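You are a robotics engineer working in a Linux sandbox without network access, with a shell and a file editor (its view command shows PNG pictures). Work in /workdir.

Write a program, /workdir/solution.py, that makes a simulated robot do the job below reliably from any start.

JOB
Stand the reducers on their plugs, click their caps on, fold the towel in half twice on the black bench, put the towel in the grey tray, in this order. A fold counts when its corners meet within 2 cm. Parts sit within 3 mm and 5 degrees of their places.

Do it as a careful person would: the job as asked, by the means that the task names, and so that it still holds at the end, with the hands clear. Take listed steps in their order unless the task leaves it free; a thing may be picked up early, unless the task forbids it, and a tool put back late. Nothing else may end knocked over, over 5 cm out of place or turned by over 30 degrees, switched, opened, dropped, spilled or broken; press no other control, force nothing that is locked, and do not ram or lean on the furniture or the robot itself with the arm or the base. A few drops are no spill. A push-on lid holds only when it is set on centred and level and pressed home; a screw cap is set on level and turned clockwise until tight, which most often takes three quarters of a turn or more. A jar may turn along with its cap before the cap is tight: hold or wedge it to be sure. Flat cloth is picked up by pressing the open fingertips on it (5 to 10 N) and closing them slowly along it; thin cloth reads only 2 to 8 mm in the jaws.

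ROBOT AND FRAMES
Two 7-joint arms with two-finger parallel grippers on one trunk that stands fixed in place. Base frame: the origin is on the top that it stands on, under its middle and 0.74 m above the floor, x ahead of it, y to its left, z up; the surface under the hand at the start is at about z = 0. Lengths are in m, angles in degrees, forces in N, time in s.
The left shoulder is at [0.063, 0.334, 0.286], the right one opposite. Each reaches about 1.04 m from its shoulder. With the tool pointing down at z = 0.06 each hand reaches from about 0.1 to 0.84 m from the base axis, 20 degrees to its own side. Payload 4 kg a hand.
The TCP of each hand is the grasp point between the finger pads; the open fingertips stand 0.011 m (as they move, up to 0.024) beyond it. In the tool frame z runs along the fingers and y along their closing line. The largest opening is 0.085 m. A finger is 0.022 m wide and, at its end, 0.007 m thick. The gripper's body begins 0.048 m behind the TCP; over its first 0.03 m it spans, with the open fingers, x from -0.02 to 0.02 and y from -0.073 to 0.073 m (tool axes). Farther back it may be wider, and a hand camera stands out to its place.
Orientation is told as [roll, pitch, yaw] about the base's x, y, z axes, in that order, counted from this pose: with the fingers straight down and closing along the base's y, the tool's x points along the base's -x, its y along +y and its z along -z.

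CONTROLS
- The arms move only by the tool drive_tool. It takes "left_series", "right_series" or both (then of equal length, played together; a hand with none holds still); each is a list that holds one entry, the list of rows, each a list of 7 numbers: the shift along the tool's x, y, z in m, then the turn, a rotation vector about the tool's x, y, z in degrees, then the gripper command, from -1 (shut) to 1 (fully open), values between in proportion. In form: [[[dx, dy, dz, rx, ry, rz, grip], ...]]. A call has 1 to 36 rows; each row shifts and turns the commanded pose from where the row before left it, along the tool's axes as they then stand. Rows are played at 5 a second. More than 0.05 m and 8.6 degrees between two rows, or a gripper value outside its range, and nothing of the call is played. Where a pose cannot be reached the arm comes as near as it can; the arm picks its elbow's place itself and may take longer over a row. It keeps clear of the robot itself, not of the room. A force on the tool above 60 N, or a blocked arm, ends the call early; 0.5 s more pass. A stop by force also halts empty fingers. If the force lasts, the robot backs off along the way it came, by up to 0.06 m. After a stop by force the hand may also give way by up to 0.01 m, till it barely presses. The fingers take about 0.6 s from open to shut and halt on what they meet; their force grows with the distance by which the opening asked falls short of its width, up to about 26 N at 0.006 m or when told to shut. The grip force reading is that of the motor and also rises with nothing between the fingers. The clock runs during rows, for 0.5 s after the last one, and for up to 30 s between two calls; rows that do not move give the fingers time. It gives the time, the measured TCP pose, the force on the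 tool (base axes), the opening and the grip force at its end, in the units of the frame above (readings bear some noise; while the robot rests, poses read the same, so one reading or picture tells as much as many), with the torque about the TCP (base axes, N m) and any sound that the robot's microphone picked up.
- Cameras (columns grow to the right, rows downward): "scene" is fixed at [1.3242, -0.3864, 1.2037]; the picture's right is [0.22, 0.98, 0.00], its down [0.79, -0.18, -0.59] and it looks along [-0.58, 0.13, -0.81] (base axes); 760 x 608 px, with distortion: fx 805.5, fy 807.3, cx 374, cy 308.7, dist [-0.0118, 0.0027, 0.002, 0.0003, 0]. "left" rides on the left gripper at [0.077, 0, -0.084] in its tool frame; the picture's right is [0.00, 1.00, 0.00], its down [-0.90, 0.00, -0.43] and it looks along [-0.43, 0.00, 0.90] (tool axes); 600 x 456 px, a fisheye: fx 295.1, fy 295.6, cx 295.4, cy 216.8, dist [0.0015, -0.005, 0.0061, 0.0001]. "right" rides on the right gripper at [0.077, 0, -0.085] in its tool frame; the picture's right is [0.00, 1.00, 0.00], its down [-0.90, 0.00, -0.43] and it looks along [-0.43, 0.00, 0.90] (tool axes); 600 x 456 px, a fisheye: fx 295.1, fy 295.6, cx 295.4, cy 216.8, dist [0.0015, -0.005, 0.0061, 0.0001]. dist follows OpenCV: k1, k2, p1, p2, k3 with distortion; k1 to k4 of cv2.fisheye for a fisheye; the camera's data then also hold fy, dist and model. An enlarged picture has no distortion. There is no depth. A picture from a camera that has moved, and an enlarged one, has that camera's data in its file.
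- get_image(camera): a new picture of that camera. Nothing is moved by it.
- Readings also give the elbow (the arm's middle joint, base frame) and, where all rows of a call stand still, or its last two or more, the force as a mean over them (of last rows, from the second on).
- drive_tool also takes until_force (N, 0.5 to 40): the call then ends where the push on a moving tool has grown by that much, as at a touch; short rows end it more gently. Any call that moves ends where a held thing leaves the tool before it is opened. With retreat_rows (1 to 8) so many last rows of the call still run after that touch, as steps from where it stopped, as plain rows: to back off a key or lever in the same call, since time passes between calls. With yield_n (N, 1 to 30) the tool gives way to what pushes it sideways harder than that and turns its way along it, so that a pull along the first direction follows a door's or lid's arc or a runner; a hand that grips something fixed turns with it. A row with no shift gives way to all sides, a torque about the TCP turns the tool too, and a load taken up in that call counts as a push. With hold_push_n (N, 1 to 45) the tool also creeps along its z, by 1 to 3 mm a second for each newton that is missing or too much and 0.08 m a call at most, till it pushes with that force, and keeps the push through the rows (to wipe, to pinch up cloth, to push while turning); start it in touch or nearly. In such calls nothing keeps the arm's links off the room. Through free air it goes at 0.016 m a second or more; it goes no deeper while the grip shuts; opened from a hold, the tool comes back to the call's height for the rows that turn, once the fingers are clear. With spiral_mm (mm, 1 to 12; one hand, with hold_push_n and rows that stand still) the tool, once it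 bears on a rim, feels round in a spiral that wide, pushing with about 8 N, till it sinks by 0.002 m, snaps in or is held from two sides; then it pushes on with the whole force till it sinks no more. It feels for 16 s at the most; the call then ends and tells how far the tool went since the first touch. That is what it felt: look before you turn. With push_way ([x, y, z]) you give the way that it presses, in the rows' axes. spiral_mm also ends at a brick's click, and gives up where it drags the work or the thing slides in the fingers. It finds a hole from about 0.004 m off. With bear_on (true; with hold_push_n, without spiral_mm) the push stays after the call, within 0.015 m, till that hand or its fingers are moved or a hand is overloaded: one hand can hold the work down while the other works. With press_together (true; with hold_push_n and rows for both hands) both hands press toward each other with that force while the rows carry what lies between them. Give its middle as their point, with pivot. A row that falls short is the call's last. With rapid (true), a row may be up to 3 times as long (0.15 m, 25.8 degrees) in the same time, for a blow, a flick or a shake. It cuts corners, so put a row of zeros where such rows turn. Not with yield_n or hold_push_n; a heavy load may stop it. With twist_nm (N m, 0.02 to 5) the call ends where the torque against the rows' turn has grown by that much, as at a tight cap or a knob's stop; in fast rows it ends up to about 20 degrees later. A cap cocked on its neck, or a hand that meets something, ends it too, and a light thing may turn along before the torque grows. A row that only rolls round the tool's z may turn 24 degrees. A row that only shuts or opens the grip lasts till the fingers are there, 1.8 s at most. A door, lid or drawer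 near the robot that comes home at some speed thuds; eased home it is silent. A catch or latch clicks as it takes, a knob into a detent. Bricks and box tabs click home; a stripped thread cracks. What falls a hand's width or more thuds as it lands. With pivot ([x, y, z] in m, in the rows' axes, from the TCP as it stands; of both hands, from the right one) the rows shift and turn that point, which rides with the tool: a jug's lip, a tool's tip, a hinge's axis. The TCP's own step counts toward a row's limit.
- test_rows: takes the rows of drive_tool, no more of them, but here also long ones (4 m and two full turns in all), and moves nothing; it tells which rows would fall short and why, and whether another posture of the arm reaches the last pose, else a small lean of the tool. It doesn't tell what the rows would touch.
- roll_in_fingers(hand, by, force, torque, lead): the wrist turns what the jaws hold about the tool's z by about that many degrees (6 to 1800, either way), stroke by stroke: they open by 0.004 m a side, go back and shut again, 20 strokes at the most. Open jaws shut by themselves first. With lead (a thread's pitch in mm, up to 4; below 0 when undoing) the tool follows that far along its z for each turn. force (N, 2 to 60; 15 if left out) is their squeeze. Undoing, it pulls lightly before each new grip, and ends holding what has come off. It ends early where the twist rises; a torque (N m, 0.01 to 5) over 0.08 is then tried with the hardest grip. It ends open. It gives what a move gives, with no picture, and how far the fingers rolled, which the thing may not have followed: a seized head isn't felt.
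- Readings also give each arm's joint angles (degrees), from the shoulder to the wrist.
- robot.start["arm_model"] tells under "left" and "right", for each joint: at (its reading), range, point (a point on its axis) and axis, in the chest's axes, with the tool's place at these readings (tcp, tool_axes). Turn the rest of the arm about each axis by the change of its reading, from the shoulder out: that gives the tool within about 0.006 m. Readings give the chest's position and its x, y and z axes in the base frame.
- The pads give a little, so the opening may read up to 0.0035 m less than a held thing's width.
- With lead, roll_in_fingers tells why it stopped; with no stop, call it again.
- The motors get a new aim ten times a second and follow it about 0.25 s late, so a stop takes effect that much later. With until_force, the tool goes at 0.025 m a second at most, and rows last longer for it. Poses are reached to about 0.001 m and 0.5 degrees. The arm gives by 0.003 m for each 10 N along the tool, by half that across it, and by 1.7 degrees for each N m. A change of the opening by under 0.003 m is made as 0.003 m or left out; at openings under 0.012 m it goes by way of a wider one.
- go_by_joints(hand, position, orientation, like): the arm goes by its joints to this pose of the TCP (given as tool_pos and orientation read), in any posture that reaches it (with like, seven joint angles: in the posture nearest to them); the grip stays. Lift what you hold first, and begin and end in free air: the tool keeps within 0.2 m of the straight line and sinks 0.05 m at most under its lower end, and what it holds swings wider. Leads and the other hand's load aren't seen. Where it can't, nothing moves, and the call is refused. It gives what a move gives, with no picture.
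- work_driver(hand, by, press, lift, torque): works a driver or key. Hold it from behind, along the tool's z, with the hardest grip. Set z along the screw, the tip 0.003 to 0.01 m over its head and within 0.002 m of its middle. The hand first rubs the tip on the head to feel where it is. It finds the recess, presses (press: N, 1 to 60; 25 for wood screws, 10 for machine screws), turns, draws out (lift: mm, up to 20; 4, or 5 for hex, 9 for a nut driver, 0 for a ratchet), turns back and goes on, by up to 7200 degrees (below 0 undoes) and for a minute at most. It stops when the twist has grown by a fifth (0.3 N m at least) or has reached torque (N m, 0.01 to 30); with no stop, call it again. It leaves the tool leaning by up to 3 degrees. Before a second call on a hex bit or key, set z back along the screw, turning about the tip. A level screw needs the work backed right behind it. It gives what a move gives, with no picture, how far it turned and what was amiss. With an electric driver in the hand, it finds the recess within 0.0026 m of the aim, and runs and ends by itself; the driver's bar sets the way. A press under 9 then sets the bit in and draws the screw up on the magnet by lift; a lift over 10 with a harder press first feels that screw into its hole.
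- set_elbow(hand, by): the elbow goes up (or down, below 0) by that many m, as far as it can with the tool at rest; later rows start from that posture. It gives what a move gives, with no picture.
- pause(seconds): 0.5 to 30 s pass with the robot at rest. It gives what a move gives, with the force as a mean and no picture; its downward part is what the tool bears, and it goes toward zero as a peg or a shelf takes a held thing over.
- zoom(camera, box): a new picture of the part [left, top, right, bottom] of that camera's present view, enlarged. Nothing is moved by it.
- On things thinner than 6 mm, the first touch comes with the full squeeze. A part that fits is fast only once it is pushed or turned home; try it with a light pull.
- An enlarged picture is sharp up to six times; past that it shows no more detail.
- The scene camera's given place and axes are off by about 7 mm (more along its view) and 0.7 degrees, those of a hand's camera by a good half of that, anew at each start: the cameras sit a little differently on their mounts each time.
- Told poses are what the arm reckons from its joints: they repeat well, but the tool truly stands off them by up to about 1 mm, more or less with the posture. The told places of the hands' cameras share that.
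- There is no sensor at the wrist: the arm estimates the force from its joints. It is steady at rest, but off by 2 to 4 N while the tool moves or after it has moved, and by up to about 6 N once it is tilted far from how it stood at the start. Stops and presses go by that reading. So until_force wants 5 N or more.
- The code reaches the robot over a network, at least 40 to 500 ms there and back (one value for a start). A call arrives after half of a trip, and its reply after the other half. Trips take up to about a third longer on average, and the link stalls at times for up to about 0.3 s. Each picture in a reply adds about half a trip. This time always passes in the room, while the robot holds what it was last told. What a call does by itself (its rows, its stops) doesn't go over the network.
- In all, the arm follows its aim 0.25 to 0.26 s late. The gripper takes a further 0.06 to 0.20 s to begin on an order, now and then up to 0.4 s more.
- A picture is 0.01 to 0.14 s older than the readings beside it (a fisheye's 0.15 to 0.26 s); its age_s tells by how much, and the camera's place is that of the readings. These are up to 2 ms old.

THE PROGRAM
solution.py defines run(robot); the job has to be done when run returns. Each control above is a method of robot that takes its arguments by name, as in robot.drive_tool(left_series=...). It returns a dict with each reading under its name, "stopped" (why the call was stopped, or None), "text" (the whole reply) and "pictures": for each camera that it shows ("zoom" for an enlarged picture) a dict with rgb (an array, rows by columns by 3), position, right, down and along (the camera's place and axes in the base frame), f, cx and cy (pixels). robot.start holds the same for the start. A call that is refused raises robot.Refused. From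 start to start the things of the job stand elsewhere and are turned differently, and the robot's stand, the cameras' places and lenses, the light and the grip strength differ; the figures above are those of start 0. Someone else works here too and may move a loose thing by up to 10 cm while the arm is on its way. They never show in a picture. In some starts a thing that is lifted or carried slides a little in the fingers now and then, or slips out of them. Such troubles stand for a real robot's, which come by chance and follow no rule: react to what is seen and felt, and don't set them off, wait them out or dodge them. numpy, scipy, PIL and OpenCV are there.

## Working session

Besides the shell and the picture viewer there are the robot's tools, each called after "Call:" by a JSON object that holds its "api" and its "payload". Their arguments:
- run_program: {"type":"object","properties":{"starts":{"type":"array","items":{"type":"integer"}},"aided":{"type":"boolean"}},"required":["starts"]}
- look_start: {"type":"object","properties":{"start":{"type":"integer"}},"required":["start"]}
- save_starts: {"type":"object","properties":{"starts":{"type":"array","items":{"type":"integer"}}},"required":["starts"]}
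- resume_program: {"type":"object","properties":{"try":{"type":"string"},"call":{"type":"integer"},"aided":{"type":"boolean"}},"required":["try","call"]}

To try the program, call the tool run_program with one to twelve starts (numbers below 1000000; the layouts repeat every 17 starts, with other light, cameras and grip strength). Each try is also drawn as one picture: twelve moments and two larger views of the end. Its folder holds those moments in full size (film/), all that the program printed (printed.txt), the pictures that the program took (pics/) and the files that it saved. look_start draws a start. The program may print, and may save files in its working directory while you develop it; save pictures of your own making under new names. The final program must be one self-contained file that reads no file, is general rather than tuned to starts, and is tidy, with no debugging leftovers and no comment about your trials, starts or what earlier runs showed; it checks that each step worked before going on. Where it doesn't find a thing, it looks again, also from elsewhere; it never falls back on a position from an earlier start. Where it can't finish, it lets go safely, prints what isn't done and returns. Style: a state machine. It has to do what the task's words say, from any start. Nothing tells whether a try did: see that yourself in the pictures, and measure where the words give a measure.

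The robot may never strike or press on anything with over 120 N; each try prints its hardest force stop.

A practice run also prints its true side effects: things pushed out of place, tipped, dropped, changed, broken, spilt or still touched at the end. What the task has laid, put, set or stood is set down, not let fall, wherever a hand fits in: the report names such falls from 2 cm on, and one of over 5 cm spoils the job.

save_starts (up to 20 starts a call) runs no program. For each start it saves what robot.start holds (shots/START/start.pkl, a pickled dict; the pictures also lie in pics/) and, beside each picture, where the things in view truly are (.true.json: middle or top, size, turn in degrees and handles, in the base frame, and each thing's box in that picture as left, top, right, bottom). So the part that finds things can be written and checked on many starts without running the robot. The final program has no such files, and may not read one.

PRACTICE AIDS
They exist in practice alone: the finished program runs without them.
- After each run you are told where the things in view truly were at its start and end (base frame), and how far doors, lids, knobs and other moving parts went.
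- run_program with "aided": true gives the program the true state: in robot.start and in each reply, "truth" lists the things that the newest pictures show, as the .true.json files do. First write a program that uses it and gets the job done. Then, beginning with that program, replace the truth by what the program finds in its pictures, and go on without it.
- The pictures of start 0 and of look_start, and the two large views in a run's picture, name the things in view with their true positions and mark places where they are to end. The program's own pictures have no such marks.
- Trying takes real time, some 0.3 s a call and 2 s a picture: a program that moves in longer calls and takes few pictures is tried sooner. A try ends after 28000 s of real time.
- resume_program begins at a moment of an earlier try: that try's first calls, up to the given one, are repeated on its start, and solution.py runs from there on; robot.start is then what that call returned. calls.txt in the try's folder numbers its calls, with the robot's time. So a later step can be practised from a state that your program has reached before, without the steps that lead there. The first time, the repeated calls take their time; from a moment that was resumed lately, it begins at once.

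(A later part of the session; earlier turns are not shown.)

```bash
cd /workdir; cat dev/src/40_fit.py dev/src/80_job.py
```

```text
# ---------------------------------------------------------------- reducers and caps

CARRY_HEIGHT = 0.074
FINGER_PLAY = 0.024
BARE, STOOD, COVERED, CLICKED = range(4)


class Fitter:
    """Finds the reducers and caps and fits them on the plate."""

    def __init__(self, body, room):
        self.body, self.room = body, room
        self.hand = "right"
        self.loose = []
        self.heap = []
        self.seats = [BARE] * len(SEATS)
        self.snapped = set()
        self.held = None

    # ------------------------------------------------------------ what stands where

    def posts(self, but=None, seat=None):
        """The things on the bench as upright cylinders, without one loose part or one seat."""
        posts = []
        for part in self.loose:
            if part is not but:
                kind = part.kind
                posts += [(*part.place, kind.radius, part.level + 0.012),
                          (*part.place, max(kind.grip_width / 2, 0.8 * kind.radius), part.level + kind.height)]
        for index, (size, _) in enumerate(SEATS):
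            top = PLATE_TOP + (REDUCERS[size].height + 0.003 if self.seats[index] else PLUGS[size].height)
            if index != seat:
                posts.append((*seat_place(self.room.plate, index), CAPS[size].radius, top))
        if but is None or not but.level:
            rim = [*grid(np.linspace(-0.104, 0.104, 15), [-0.06, 0.06]).reshape(-1, 2),
                   *grid([-0.104, 0.104], np.linspace(-0.045, 0.045, 7)).reshape(-1, 2)]
            posts += [(*place, 0.011, PLATE_TOP) for place in on_bench(self.room.plate, rim)]
        return posts

    def update_room(self):
        self.room.posts = np.array(self.posts() + self.heap)

    def note_heap(self, view):
        """Keep the hand off the crumpled towel."""
        outline = Outline.find(view, 0.015)
        if outline is not None:
            places = Plan(outline.points.min(0), outline.points.max(0), 0.025).places.reshape(-1, 2)
            self.heap = [(*place, 0.014, min(0.01 + 1.3 * depth, 0.08)) for place, depth in zip(places, outline.covers(places)) if depth > 0.006]

    def note(self, view, middle, half=0.3):
        """Bring the list of loose parts up to date with a picture."""
        def plain(part):
            """Whether a part that stood here could not be missed in the picture."""
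            around = at_height(part.place + 0.03 * ring(8), 0.0)
            return (view.fisheye and not part.level and norm(part.place - view.place[:2]) < 0.8 * view.place[2]
                    and np.all(np.abs(part.place - middle[:2]) < half - 0.04) and view.shows(around).all() and view.shows(around + 0.045 * UP).all())

        seen = [part for part in find_parts(view, Plan.around(middle, half, 0.0015))
                if np.any(np.abs(in_frame(self.room.plate, part.place)) > PLATE_HALF + 0.008)
                and self.room.in_sight(view, part.place) and not self.behind_plate(view, part)]
        if view.camera == "scene":
            seen = [part for part in seen if all(norm(old.place - part.place) > 0.03 for old in self.loose)]
        self.loose = seen + [old for old in self.loose if not plain(old) and all(norm(old.place - part.place) > 0.03 for part in seen)]
        self.update_room()

    def behind_plate(self, view, part):
        """Whether what looks like this loose part is one that has been fitted on the plate."""
        pixel = view.project(at_height(part.place, part.kind.height))
        top = view.on_level(pixel, self.level_of(part.kind) + part.kind.height)
        return any(state and norm(seat_place(self.room.plate, seat) - top) < 0.018 for seat, state in enumerate(self.seats))

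    def forget(self, place):
        self.loose = [part for part in self.loose if norm(part.place - place) > 0.012]
        self.update_room()

    def level_of(self, kind):
        """The height at which the foot of such a part comes to rest on its seat."""
        return PLATE_TOP + (REDUCERS[kind.size].height - 0.009 if kind.colour else 0.0)

    def is_seated(self, view, kind, seat):
        goal = seat_place(self.room.plate, seat)
        place, match = measure_upright(view, kind, goal, self.level_of(kind), doubt=0.003)
        dbg('  seated?', kind.name, seat, (place - goal) * 1e3, match)
        return match > 0.5 and norm(place - goal) < 0.003

    def read_seats(self, view):
        """Correct the seats' states where the picture plainly tells otherwise."""
        for seat, (size, _) in enumerate(SEATS):
            if self.is_seated(view, CAPS[size], seat):
                self.seats[seat] = max(self.seats[seat], COVERED)
            elif self.is_seated(view, REDUCERS[size], seat):
                self.seats[seat] = STOOD
            elif self.is_seated(view, PLUGS[size], seat):
                self.seats[seat] = BARE
        self.update_room()

    def calibrate(self):
        """Measure the plate from several sides, which also tells how the hand's camera is mounted."""
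        room, views, plates = self.room, [], []
        for height, turn in ((0.26, 0), (0.13, -85), (0.11, 0), (0.13, 85)):
            view = room.look(self.hand, room.plate[:2], height, turn)
            plate = find_plate(view)
            if plate is not None:
                room.plate = measure_plate(view, plate)[0]
                views.append(view)
                plates.append(room.plate)
        if len(views) < 3:
            raise Trouble("the plate isn't seen from enough sides")
        self.body.mounts[self.hand], room.plate, fit = calibrate_on_plate(views, plates)
        dbg('calibration', len(views), fit, self.body.mounts[self.hand] * 1e3)
        if fit < 0.6:
            raise Trouble("the views of the plate don't agree")
        return views

    def search(self, kind):
        """Look along the bench until a part of this kind is seen."""
        room = self.room
        for spot in ((0.0, 0.14), (-0.25, 0.12), (0.2, 0.12), (-0.45, 0.12), (-0.3, -0.05), (0.3, 0.0)):
            place = on_bench(room.plate, spot)
            self.note(room.look(self.hand, place, 0.2), place, 0.35)
            if any(part.kind == kind for part in self.loose):
                return
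        self.note(self.body.view("scene"), room.plate, 0.7)
        if not any(part.kind == kind for part in self.loose):
            raise Trouble(f"no {kind.name} is to be seen")

    # ------------------------------------------------------------ taking a part

    def grip_poses(self, kind, foot, lean):
        """Poses, one for each yaw, at which the fingers hold a part whose foot is here."""
        yaws = self.body.middle_yaw(self.hand, foot) + np.arange(-135.0, 136.0, 7.5)
        poses = np.c_[np.tile(foot, (len(yaws), 1)), yaws, np.full(len(yaws), lean), np.zeros(len(yaws))]
        tilt = np.radians(abs(lean))
        tips = foot[2] + kind.grip_height + (0.011 if kind.colour else 0.004) * np.sin(tilt)
        above_tips = (kind.height - kind.grip_height) * (0.5 if kind.colour else 0.8)
        poses[:, :3] = at_height(foot, tips + above_tips) - tool_axes(poses)[..., 2] * (tip_reach(kind.grip_width) - above_tips / np.cos(tilt))
        return poses

    def choose(self, part, seat, heap):
        """The strain and the poses at which to take the part and to fit it; they share their lean."""
        kind, width = part.kind, part.kind.grip_width + FINGER_PLAY
        best = None
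        for lean in (0, 6, -6, 12, -12, 18, -18, 24, -24, 30, -30, 36, -36, 42, 48):
            if best and best[0] < abs(lean) / 3:
                break
            takes = self.grip_poses(kind, at_height(part.place, part.level), lean)
            fits = self.grip_poses(kind, at_height(seat_place(self.room.plate, seat), self.level_of(kind)), lean)
            strain = (self.room.strain(self.hand, takes, width, self.posts(but=part) + heap, rise=0.09)[:, None]
                      + self.room.strain(self.hand, fits, width - 0.008, self.posts(but=part, seat=seat))
                      + np.abs(takes[:, None, 3] - fits[:, 3]) / 150 + abs(lean) / 3)
            take, fit = np.unravel_index(strain.argmin(), strain.shape)
            if best is None or strain.min() < best[0]:
                best = strain.min(), takes[take], fits[fit]
        return best

    def pick(self, kind, seat):
        """Take a loose part of this kind; returns the pose at which it is to be fitted."""
        body, hand = self.body, self.hand
        for heap in (self.heap, []):
            options = [(*self.choose(part, seat, heap), part) for part in self.loose if part.kind == kind]
            strain, take, fit, part = min(options, key=lambda o: o[0] + 3 * norm(o[3].place - self.room.plate[:2]))
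            if strain < 100:
                break
        else:
            self.forget(part.place)
            raise Trouble(f"there is no way to take a {kind.name}")
        over = take[2] + kind.height - kind.grip_height + 0.012
        self.room.travel(hand, raised(take, max(take[2] + 0.06, 0.09)), CARRY_HEIGHT + 0.025, kind.grip_width + FINGER_PLAY)
        place = part.place
        for close in (False, True):
            if close:
                body.settle(hand, raised(take, over))
            view = body.view(hand)
            found, match = measure_upright(view, kind, place, part.level, doubt=0.006)
            dbg('look', kind.name, found, (found - place) * 1e3, match, take, strain)
            if match < 0.55 or norm(found - place) > 0.012:
                self.forget(part.place)
                self.note(self.room.look(hand, place, 0.17), place)
                raise Trouble(f"the {kind.name} is no longer where it was")
            if not close:
                self.note(view, place, 0.15)
            take, place = shifted(take, found - place), found
        body.settle(hand, raised(take, over))
        if body.lower(hand, take[2], 12.0, speed=0.025) and body.place(hand)[2] > take[2] + 0.003:
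            body.lift(hand, 0.06)
            raise Trouble(f"the fingers met something beside the {kind.name}")
        body.settle(hand, take)
        body.grip({hand: kind.grip_width - 0.012}, rows=3, rest=2)
        self.forget(place)
        self.held = kind, (at_height(place, part.level) - body.place(hand)) @ body.axes(hand)
        if not self.holding():
            self.let_go()
            raise Trouble(f"the fingers missed the {kind.name}")
        return fit

    def holding(self):
        return self.held is not None and abs(self.body.width(self.hand) - self.held[0].grip_width + 0.001) < 0.005

    def foot(self):
        return self.body.place(self.hand) + self.body.axes(self.hand) @ self.held[1]

    def let_go(self, rise=0.045):
        kind, self.held = self.held[0], None
        self.body.grip({self.hand: kind.grip_width + FINGER_PLAY - 0.008}, rows=2)
        self.body.lift(self.hand, rise)

    # ------------------------------------------------------------ fitting it

    def with_foot_at(self, pose, place):
        pose = pose.copy()
        pose[:3] = place - tool_axes(pose) @ self.held[1]
        return pose

    def carry(self, pose, place, height):
        """Take the held part over this place, with its foot at this height."""
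        crossing = self.with_foot_at(pose, at_height(place, CARRY_HEIGHT))[2]
        self.room.travel(self.hand, self.with_foot_at(pose, at_height(place, height)), crossing, speed=0.2)

    def aim(self, pose, place, height):
        """See how the part sits in the fingers, and bring it upright and exactly over the place."""
        body, hand, kind = self.body, self.hand, self.held[0]
        foot, swing, match = measure_held(body.view(hand), kind, self.foot())
        dbg('held', (foot - self.foot()) * 1e3, swing, match, body.width(hand) * 1e3)
        if not self.holding():
            raise Trouble(f"the {kind.name} has slipped out")
        pose = pose.copy()
        if match > (0.42 if kind.colour else 0.5):
            self.held = kind, (foot - body.place(hand)) @ body.axes(hand)
            if abs(swing) > 3.0:
                pose[4] = body.pose(hand)[4] - swing
        body.settle(hand, self.with_foot_at(pose, at_height(place, height)))

    def set_down(self, level):
        """Lower the held part until it bears; returns how far above this level it has stopped."""
        body, hand = self.body, self.hand
        body.lower(hand, body.place(hand)[2] - self.foot()[2] + level + 0.003, 12.0, speed=0.02)
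        body.push_down(hand, 7.0, 3)
        dbg('down', (self.foot()[2] - level) * 1e3, body.force(hand))
        return self.foot()[2] - level

    def fit(self, seat, pose):
        """Set the held part on its seat, let it go and see that it is there."""
        body, hand, kind = self.body, self.hand, self.held[0]
        place, level = seat_place(self.room.plate, seat), self.level_of(kind)
        body.sounds = ""
        self.snapped.discard(seat)
        self.carry(pose, place, level + 0.03)
        for _ in range(2):
            self.aim(pose, place, level + 0.016)
            if self.set_down(level) > 0.005:
                body.push_down(hand, 9.0, 4, spiral_mm=4.0)
                dbg('spiral', (self.foot()[2] - level) * 1e3, body.reading['stopped'])
            if self.holding() and self.foot()[2] - level < 0.005:
                break
            body.lift(hand, 0.022)
        else:
            raise Trouble(f"the {kind.name} doesn't go on its seat")
        self.let_go()
        if not self.is_seated(body.view(hand), kind, seat) and not self.is_seated(self.room.look(hand, place, 0.14), kind, seat):
            raise Trouble(f"the {kind.name} isn't on its seat")
        self.seats[seat] = COVERED if kind.colour else STOOD
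        if "snap" in body.sounds:
            self.snapped.add(seat)
        self.update_room()

    def click(self, seat):
        """Press the middle of a cap with the shut fingertips until it snaps."""
        body, hand, kind = self.body, self.hand, CAPS[SEATS[seat][0]]
        top = at_height(seat_place(self.room.plate, seat), self.level_of(kind) + kind.height)
        poses = np.c_[np.zeros((57, 3)), grid(body.middle_yaw(hand, top) + np.arange(-135.0, 136.0, 15.0), [0.0, 8.0, -8.0], [0.0]).reshape(-1, 3)]
        poses[:, :3] = top + 0.008 * UP - tool_axes(poses)[..., 2] * tip_reach(0.0)
        strain = self.room.strain(hand, poses, 0.0, self.posts(seat=seat)) + np.abs(poses[:, 4]) + np.abs(poses[:, 3] - body.pose(hand)[3]) / 30
        pose = poses[strain.argmin()]
        self.room.travel(hand, pose, pose[2] + 0.012, 0.0, speed=0.12)
        body.sounds = ""
        for force in (32.0, 42.0):
            body.push_down(hand, 8.0, 3)
            z = body.place(hand)[2]
            body.push_down(hand, force, 5)
            dbg('press', force, (z - pose[2] + 0.008) * 1e3, (body.place(hand) - pose[:3] + 0.008 * UP) * 1e3, body.force(hand), body.sounds)
            body.move({hand: shifted(pose, [0, 0, 0.012])}, speed=0.1)
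            if "snap" in body.sounds or seat in self.snapped:
                self.seats[seat] = CLICKED
                return
        raise Trouble(f"the {kind.name} doesn't click")

    def put_aside(self):
        """Set the held part on a free place of the bench."""
        kind, pose = self.held[0], self.body.pose(self.hand)
        places = on_bench(self.room.plate, grid(np.arange(-0.35, 0.2, 0.025), np.arange(-0.05, 0.2, 0.025)).reshape(-1, 2))
        places = places[np.all(norm(places[:, None] - self.room.posts[:, :2]) - self.room.posts[:, 2] > 0.055, 1) & (self.room.clearance(places) > 0.05)]
        poses = np.array([self.with_foot_at(pose, place) for place in at_height(places, 0.0)])
        place = places[np.argmin(self.room.strain(self.hand, poses, kind.grip_width + FINGER_PLAY) + 10 * norm(places - pose[:2]))]
        self.carry(pose, place, 0.02)
        self.set_down(0.0)
        self.let_go()
        self.loose.append(Part(kind, place))
        self.update_room()


# ---------------------------------------------------------------- the state machine

class Job:
    """Each state is a method that returns the name of the next one."""
    FITTING = ("choose", "fetch", "fit", "click", "inspect")

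    def __init__(self, robot):
        self.robot = robot
        self.body = Body(robot)
        self.room = Room(self.body)
        self.fitter = Fitter(self.body, self.room)
        self.troubles = {}
        self.seat = self.kind = self.fit_pose = None

    def run(self):
        state = "survey"
        while state != "done":
            dbg('== %s %.0f (%.0f)' % (state, self.body.reading['time'], dbg_clock()))
            try:
                state = getattr(self, state)()
            except Trouble as trouble:
                dbg('TROUBLE', state, trouble, self.body.reading['stopped'], self.body.sounds)
                stage = "fitting" if state in self.FITTING or state == "regain" else state
                self.troubles[stage] = self.troubles.get(stage, 0) + 1
                if self.troubles[stage] > 6:
                    return
                state = "regain" if state in ("fit", "click", "regain") else "choose" if stage == "fitting" else state

    def survey(self):
        body, room, fitter = self.body, self.room, self.fitter
        scene, left = (body.view(camera, self.robot.start["pictures"][camera]) for camera in ("scene", "left"))
        room.plate = find_plate(scene)
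        room.leaflet, _ = find_leaflet(scene)
        for hand in HANDS:
            body.elbow_up(hand)
        room.park("left")
        views = fitter.calibrate()
        leaflet, match = find_leaflet(views[0])
        dbg('leaflet', room.leaflet, leaflet, match)
        if match > 3:
            room.leaflet = leaflet
        fitter.note(views[0], room.plate, 0.45)
        patch = on_bench(room.plate, [-0.32, 0.1])
        view = room.look("right", patch, 0.28)
        fitter.note_heap(view)
        fitter.note(view, patch, 0.45)
        room.brink, match = find_brink(view, room.plate)
        dbg('brink', room.brink, match)
        for other in (scene, left):
            mount = calibrate_on_parts(other, find_parts(other, Plan(*BENCH_PART, 0.0015)), fitter.loose)
            dbg(other.camera, mount * 1e3 if mount is not None else None)
            if mount is not None:
                body.mounts[other.camera] = mount
        fitter.note(scene.mount(body.mounts["scene"]), room.plate, 0.6)
        room.tray, match = find_tray(scene)
        dbg('tray', room.tray, match, find_tray(view))
        dbg(len(fitter.loose), [(p.kind.name, p.place) for p in fitter.loose])
        return "choose"

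    def choose(self):
        seats = self.fitter.seats
        self.seat = next((seat for state in (BARE, COVERED, STOOD) for seat in range(len(SEATS)) if seats[seat] == state), None)
        if self.seat is None:
            return "inspect"
        self.kind = (CAPS if seats[self.seat] else REDUCERS)[SEATS[self.seat][0]]
        return "click" if seats[self.seat] == COVERED else "fetch"

    def fetch(self):
        if not any(part.kind == self.kind for part in self.fitter.loose):
            self.fitter.search(self.kind)
        self.fit_pose = self.fitter.pick(self.kind, self.seat)
        return "fit"

    def fit(self):
        self.fitter.fit(self.seat, self.fit_pose)
        return "choose"

    def click(self):
        self.fitter.click(self.seat)
        return "choose"

    def regain(self):
        fitter = self.fitter
        if fitter.holding():
            fitter.put_aside()
        fitter.held = None
        place = self.body.place("right")[:2]
        fitter.note(self.room.look("right", place, 0.2), place)
        fitter.read_seats(self.room.look("right", self.room.plate[:2], 0.16))
        return "choose"

    def inspect(self):
        self.fitter.read_seats(self.room.look("right", self.room.plate[:2], 0.16))
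        if min(self.fitter.seats) < CLICKED:
            raise Trouble("a part is no longer on its seat")
        room = self.room
        view = room.look("right", on_bench(room.plate, [-0.32, 0.22]), 0.26)
        room.brink, match = find_brink(view, room.plate)
        dbg('brink', room.brink, match)
        view = room.look("right", room.tray[:2], 0.24)
        dbg('tray', find_tray(view))
        self.room.look("right", on_bench(self.room.plate, [-0.34, 0.08]), 0.34)
        dbg('STATE', repr(dict(brink=room.brink.tolist(), plate=room.plate.tolist(), leaflet=room.leaflet.tolist(), tray=find_tray(view)[0].tolist(), mounts={k: v.round(5).tolist() for k, v in self.body.mounts.items()})))
        return "done"


def run(robot):
    Job(robot).run()
```

```bash
cd /workdir; cat dev/src/50_towel.py
```

```text
# ---------------------------------------------------------------- working the towel

SIDES = {"left": 1.0, "right": -1.0}
BACK_TO_BACK = {"left": 180.0, "right": 0.0}
CLOSE = 0.2
BITE = 0.033
HELD_WIDTH = 0.0004


@dataclass
class Pinch:
    """Where the fingertips gather cloth, the direction in which they close, and their opening before and after.

    The hand drifts by so much along that direction while they close.
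    """
    place: np.ndarray
    closing: float
    opening: float = 0.044
    gathered: float = 0.013
    level: float = 0.002
    force: float = 6.0
    drift: float = 0.0

    @classmethod
    def at_tip(cls, tip):
        """One finger stays put on the cloth while the other sweeps the tip against it."""
        thick = tip.flaw > 1.5
        return cls(tip.place + (BITE - 0.022) * tip.inward, bearing(tip.inward), gathered=0.012 * thick, level=0.006, drift=0.022 - 0.006 * thick)

    @property
    def end(self):
        return self.place + self.drift * heading(self.closing)


@dataclass
class Drape:
    """Cloth between two hands: their gap, and its corners once it is laid, ahead of and beside their middle."""
    gap: float
    corners: np.ndarray
    to_fold: bool = False

    @classmethod
    def of(cls, gap, hang, lead, front, back, to_fold=False):
        return cls(gap, np.array([[-hang, -back / 2], [lead, -front / 2], [lead, front / 2], [-hang, back / 2]]), to_fold)

    @property
    def hang(self):
        return -self.corners[0, 0]


def border(corners, count=6):
    """Points along the sides of a polygon, and its middle."""
    return np.concatenate([*np.linspace(corners, np.roll(corners, -1, 0), count, endpoint=False), [corners.mean(0)]])


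def long_side_first(corners):
    sides = norm(np.roll(corners, -1, 0) - corners)
    return np.roll(corners, -int(sides[1::2].sum() > sides[::2].sum()), 0)


def fold_pinches(corners, insets=(0.011, 0.011), **how):
    """The pinches at the middles of a rectangle's long sides, by which it is lifted to fold it."""
    corners = long_side_first(corners)
    middles = (corners[[0, 2]] + corners[[1, 3]]) / 2
    line = unit(middles[1] - middles[0])
    return [Pinch(middles[0] + insets[0] * line, bearing(line) + 90, **how), Pinch(middles[1] - insets[1] * line, bearing(line) + 90, **how)]


class Cloth:
    """Takes, carries and lays cloth with one hand or two."""

    def __init__(self, body, room):
        self.body, self.room = body, room
        self.hands = []
        self.turns = {}
        between = np.arange(*sorted(in_frame(room.brink, thing)[0] for thing in (room.plate, room.tray)), 0.015)
        places = on_bench(room.brink, grid(between, np.arange(0.015, 0.5, 0.015)).reshape(-1, 2))
        self.places = places[room.clearance(places) > 0.01]
        widest = between[room.clearance(on_bench(room.brink, grid(between, [0.26])[:, 0])).argmax()]
        self.home = np.r_[on_bench(room.brink, [widest, 0.13]), wrap(room.brink[2])]

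    # ------------------------------------------------------------ planning

    def pinch_poses(self, hand, pinch, other, yaws=None):
        """The easiest pose for the pinch at each yaw, by default with the camera to either side, and its strain."""
        middle = self.body.middle_yaw(hand, pinch.place)
        options = grid(yaws or middle + (pinch.closing - 90 - middle) % 180 + [-180, 0], np.arange(-36.0, 37.0, 4.0))
        heights = pinch.level + 0.011 * np.sin(np.radians(np.abs(options[..., 1])))
        poses = np.concatenate([at_height(np.broadcast_to(pinch.place, options.shape), heights), options, 0 * options[..., :1]], -1)
        poses = advanced(poses, -tip_reach(pinch.opening))
        strains = self.room.strain(hand, poses, pinch.opening, other=other) + np.abs(options[..., 1]) / 4
        return [(row[strain.argmin()], strain.min()) for row, strain in zip(poses, strains)]

    def pair_options(self, pinches):
        """The ways to make two pinches at once, the easiest first: strain, and for each hand its pinch and pose."""
        room, found = self.room, []
        for shared in (dict(zip(HANDS, pinches)), dict(zip(HANDS, pinches[::-1]))):
            line = shared["left"].place - shared["right"].place
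            angle, width = self.pair_angle(line), shared["left"].opening
            choices = [self.pinch_poses(hand, shared[hand], room.park_pose(fellow(hand)), [angle + BACK_TO_BACK[hand]] if norm(line) < CLOSE else None)
                       for hand in HANDS]
            for (left, left_strain), (right, right_strain) in itertools.product(*choices):
                poses = {"left": left, "right": right}
                gap = room.gaps("left", np.array([left, shifted(left, [0, 0, 0.06])]), width, other=right)[0].min()
                crowded = max(min(room.gaps("left", left, width, other=room.park_pose("right"))[0], 0.02) - gap, 0.0)
                strain = left_strain + right_strain + 400 * crowded + 100 * (gap < 0) + ((angle - self.home[2]) / 70) ** 4
                for hand in HANDS:
                    strain += ((poses[hand][3] + self.home[2] - angle - self.body.middle_yaw(hand, self.home)) / 150) ** 8
                found.append((strain, shared, poses))
        return sorted(found, key=lambda option: option[0])

    def rough_strain(self, left, right):
        """A quick guess at the strain of pinching at these places."""
        strain, angle = 0.0, self.pair_angle(left - right)
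        for hand, places in zip(HANDS, (left, right)):
            wound = (angle + BACK_TO_BACK[hand] - self.body.middle_yaw(hand, places)) * (norm(left - right) < CLOSE)
            strain += np.abs(self.body.tilt(hand, at_height(places, 0.05))) / 4 + (wound / 145) ** 8 + 100 * (np.abs(wound) > 190)
        return strain + ((angle - self.home[2]) / 70) ** 4

    def pair_angle(self, line):
        """The direction of a line from the right hand to the left, within half a turn of the bench's edge."""
        return self.home[2] + wrap(bearing(line) - self.home[2])

    def turns_of(self, poses):
        """Each hand's yaw against the line between the hands."""
        tips = {hand: advanced(poses[hand], tip_reach(0.0)) for hand in HANDS}
        return {hand: poses[hand][3] - self.pair_angle(tips["left"] - tips["right"]) for hand in HANDS}

    def pair_tips(self, spans, hand):
        """A hand's fingertips for spans, which are [x, y, z, angle, gap] of the line between the two hands."""
        return at_height(spans[..., :2] + SIDES[hand] * spans[..., 4:] / 2 * heading(spans[..., 3]), spans[..., 2])

    def pair_poses(self, spans, turns):
        return {hand: self.body.holding_poses(hand, self.pair_tips(spans, hand), spans[..., 3] + turns[hand]) for hand in HANDS}

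    def lay_spans(self, ends, sense, drape, drag):
        """The spans of lays that end at these [x, y, way]; sense is 1 where the left hand is to the right of the way."""
        hang = drape.hang
        steps = np.array([(hang + drag + 0.02, hang + 0.03), (hang + drag - 0.03, hang - 0.02), (0.02 + drag / 2, 0.03), (0.0, 0.008)])
        spans = np.zeros((len(ends), len(steps), 5))
        spans[..., :2] = on_bench(ends[:, None], steps[:, :1] * [-1, 0])
        spans[..., 2], spans[..., 3], spans[..., 4] = steps[:, 1], ends[:, 2:] - 90 * sense, drape.gap
        return spans

    def edge_spans(self, ends, drape):
        """The spans of lays that draw the hanging cloth in over the bench's front edge."""
        spans = self.lay_spans(ends, 1, drape, 0.0)
        spans[:, :2, :2] = on_bench(ends, (in_frame(self.room.brink, ends)[:, 1:] + 0.04) * [-1, 0])[:, None]
        spans[:, 1:3, 2] = 0.012
        return spans

    def plan_lay(self, drape, turns, senses, drag=0.04, over_edge=False):
        """The strain, the end [x, y, way] and the spans of the easiest lay."""
        body, room = self.body, self.room
        rim = border(drape.corners)
        swept = np.linspace(drape.corners[0], drape.corners[3], 6) - [drag + 0.02, 0]
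        pinches = fold_pinches(drape.corners) if drape.to_fold else []
        found = []
        for sense, turn in itertools.product(senses, [0.0] if over_edge else np.arange(-90.0, 91.0, 7.5)):
            ends = np.c_[self.places, np.full(len(self.places), self.home[2] + turn + 90 * sense)]
            clear = room.clearance(on_bench(ends[:, None], rim)).min(1)
            roomy = np.argsort(norm(ends[:, :2] - self.home[:2]) - 20 * np.minimum(clear, 0.04))[:200]
            ends, clear = ends[roomy], clear[roomy]
            spans = self.edge_spans(ends, drape) if over_edge else self.lay_spans(ends, sense, drape, drag)
            behind = room.clearance(on_bench(ends[:, None], swept), overhang=0.03).min(1)
            cost = 60 * np.maximum(0.05 - clear, 0) + 400 * np.maximum(0.015 - clear, 0) + 150 * np.maximum(0.01 - behind, 0) * (not over_edge)
            cost += 3 * norm(ends[:, :2] - self.home[:2]) + (turn / 80) ** 2
            for hand in HANDS:
                tips = self.pair_tips(spans, hand)
                wound = np.abs(spans[..., 3] + turns[hand] - body.middle_yaw(hand, tips)).max(1)
                balls, radii, _ = room.balls(hand, body.holding_poses(hand, tips[:, -1], spans[:, -1, 3] + turns[hand]), 0.03)
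                crowded = np.maximum(0.03 - (room.to_leaflet(balls) - radii).min(1), 0)
                cost += (np.abs(body.tilt(hand, tips)).max(1) / 25) ** 3 + (wound / 140) ** 8 + 400 * crowded
            if pinches:
                first, second = (on_bench(ends, pinch.place) for pinch in pinches)
                cost += np.minimum(self.rough_strain(first, second), self.rough_strain(second, first)) / 2
            found.append((cost.min(), ends[cost.argmin()], spans[cost.argmin()]))
        best = None
        for cost, end, spans in sorted(found, key=lambda lay: lay[0])[:10]:
            if best and best[0] < cost:
                break
            poses = self.pair_poses(np.r_[spans, spans[1:3].mean(0, keepdims=True)], turns)
            for hand in HANDS:
                gap, slack = room.gaps(hand, poses[hand], 0.03, other=poses[fellow(hand)])
                cost += 400 * max(0.015 - gap.min(), 0) + 100 * (min(gap.min(), slack.min()) < 0)
            if pinches:
                cost += self.pair_options(fold_pinches(on_bench(end, drape.corners)))[0][0] / 2
            if best is None or cost < best[0]:
                best = cost, end, spans
        return best

    # ------------------------------------------------------------ doing

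    def held_by(self):
        return [hand for hand in self.hands if self.body.width(hand) > HELD_WIDTH]

    def check_hold(self):
        if self.held_by() != self.hands:
            raise Trouble("the towel has slipped out of the fingers")

    def hover(self, pinches, poses):
        for hand in sorted(poses, reverse=True):
            self.room.travel(hand, shifted(poses[hand], [0, 0, 0.07]), 0.13, pinches[hand].opening)

    def pinch(self, pinches, poses):
        """Gather cloth under the fingertips, squeeze it and lift it a little; returns the hands that have it."""
        body, force = self.body, min(pinches[hand].force for hand in poses)
        body.move({hand: shifted(pose, [0, 0, 0.018]) for hand, pose in poses.items()}, speed=0.15)
        body.move(poses, speed=0.06)
        body.stay(poses, 4, hold_push_n=force)
        dbg('  pressed', *[x for h in poses for x in (h[0], body.pose(h), body.force(h))])
        body.move({hand: shifted(body.pose(hand), pinches[hand].end - pinches[hand].place) for hand in poses},
                  openings={hand: pinches[hand].gathered for hand in poses}, least=5, hold_push_n=force, rest=0)
        if any(pinches[hand].gathered for hand in poses):
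            body.move({hand: shifted(body.pose(hand), [0, 0, 0.005]) for hand in poses}, rest=0)
            body.grip({hand: 0.0 for hand in poses}, rest=0)
        body.move({hand: shifted(body.pose(hand), [0, 0, 0.012]) for hand in poses}, speed=0.1, rest=0)
        got = [hand for hand in poses if body.width(hand) > HELD_WIDTH]
        dbg('  pinched', got, [body.width(h) * 1e3 for h in poses])
        self.hands = [hand for hand in HANDS if hand in self.hands + got]
        if len(self.hands) == 2:
            self.turns = self.turns_of({hand: body.pose(hand) for hand in HANDS})
        return got

    def span(self):
        left, right = (self.body.tips(hand) for hand in HANDS)
        return np.r_[(left + right) / 2, self.pair_angle(left - right), norm((left - right)[:2])]

    def carry(self, spans, speed=0.12, **options):
        """Take the line between the two hands through these spans."""
        track = [self.span()]
        for span in np.atleast_2d(spans):
            step = span - track[-1]
            length = norm(step[:3]) + abs(np.radians(step[3]) * span[4] / 2) + abs(step[4]) / 2
            track += list(np.linspace(track[-1], span, 1 + max(1, int(np.ceil(length / (0.2 * speed)))))[1:])
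        stopped = self.body.move(self.pair_poses(np.array(track[1:]), self.turns), speed=1.5 * speed, **options)
        dbg('  carried', self.span(), 'miss', (self.span() - track[-1]) * [1e3, 1e3, 1e3, 1, 1e3], [self.body.width(h) * 1e3 for h in HANDS], stopped)
        self.check_hold()
        return stopped

    def draw(self, hand, tips, yaws, speed=0.12):
        """Take one hand's fingertips through these points, at these yaws."""
        track = [np.r_[self.body.tips(hand), self.body.pose(hand)[3]]]
        for goal in np.c_[tips, yaws]:
            length = max(norm(goal[:3] - track[-1][:3]) / (0.2 * speed), abs(goal[3] - track[-1][3]) / 7, 1)
            track += list(np.linspace(track[-1], goal, 1 + int(np.ceil(length)))[1:])
        track = np.array(track[1:])
        stopped = self.body.move({hand: self.body.holding_poses(hand, track[:, :3], track[:, 3])}, speed=1.5 * speed)
        dbg('  drawn', self.body.pose(hand), 'miss', (self.body.tips(hand) - track[-1, :3]) * 1e3, self.body.width(hand) * 1e3, stopped)
        self.check_hold()

    def lay(self, spans, speed):
        """Lift the cloth until it hangs, take it to the first of these spans, and lay it along the others."""
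        span = self.span()
        self.carry([np.r_[span[:2], 0.8 * spans[0, 2], span[3], spans[0, 4]], spans[0]], speed=0.14, rest=4)
        dbg_cloth(self.body, 'hang')
        self.carry(spans[1:], speed=speed)
        dbg_cloth(self.body, 'laid')

    def release(self, hands, opening=0.03):
        body, self.hands = self.body, [hand for hand in self.hands if hand not in hands]
        body.grip({hand: opening for hand in hands})
        body.move({hand: [shifted(body.pose(hand), [0, 0, rise]) for rise in (0.03, 0.1)] for hand in hands}, speed=0.14, rest=0)
```

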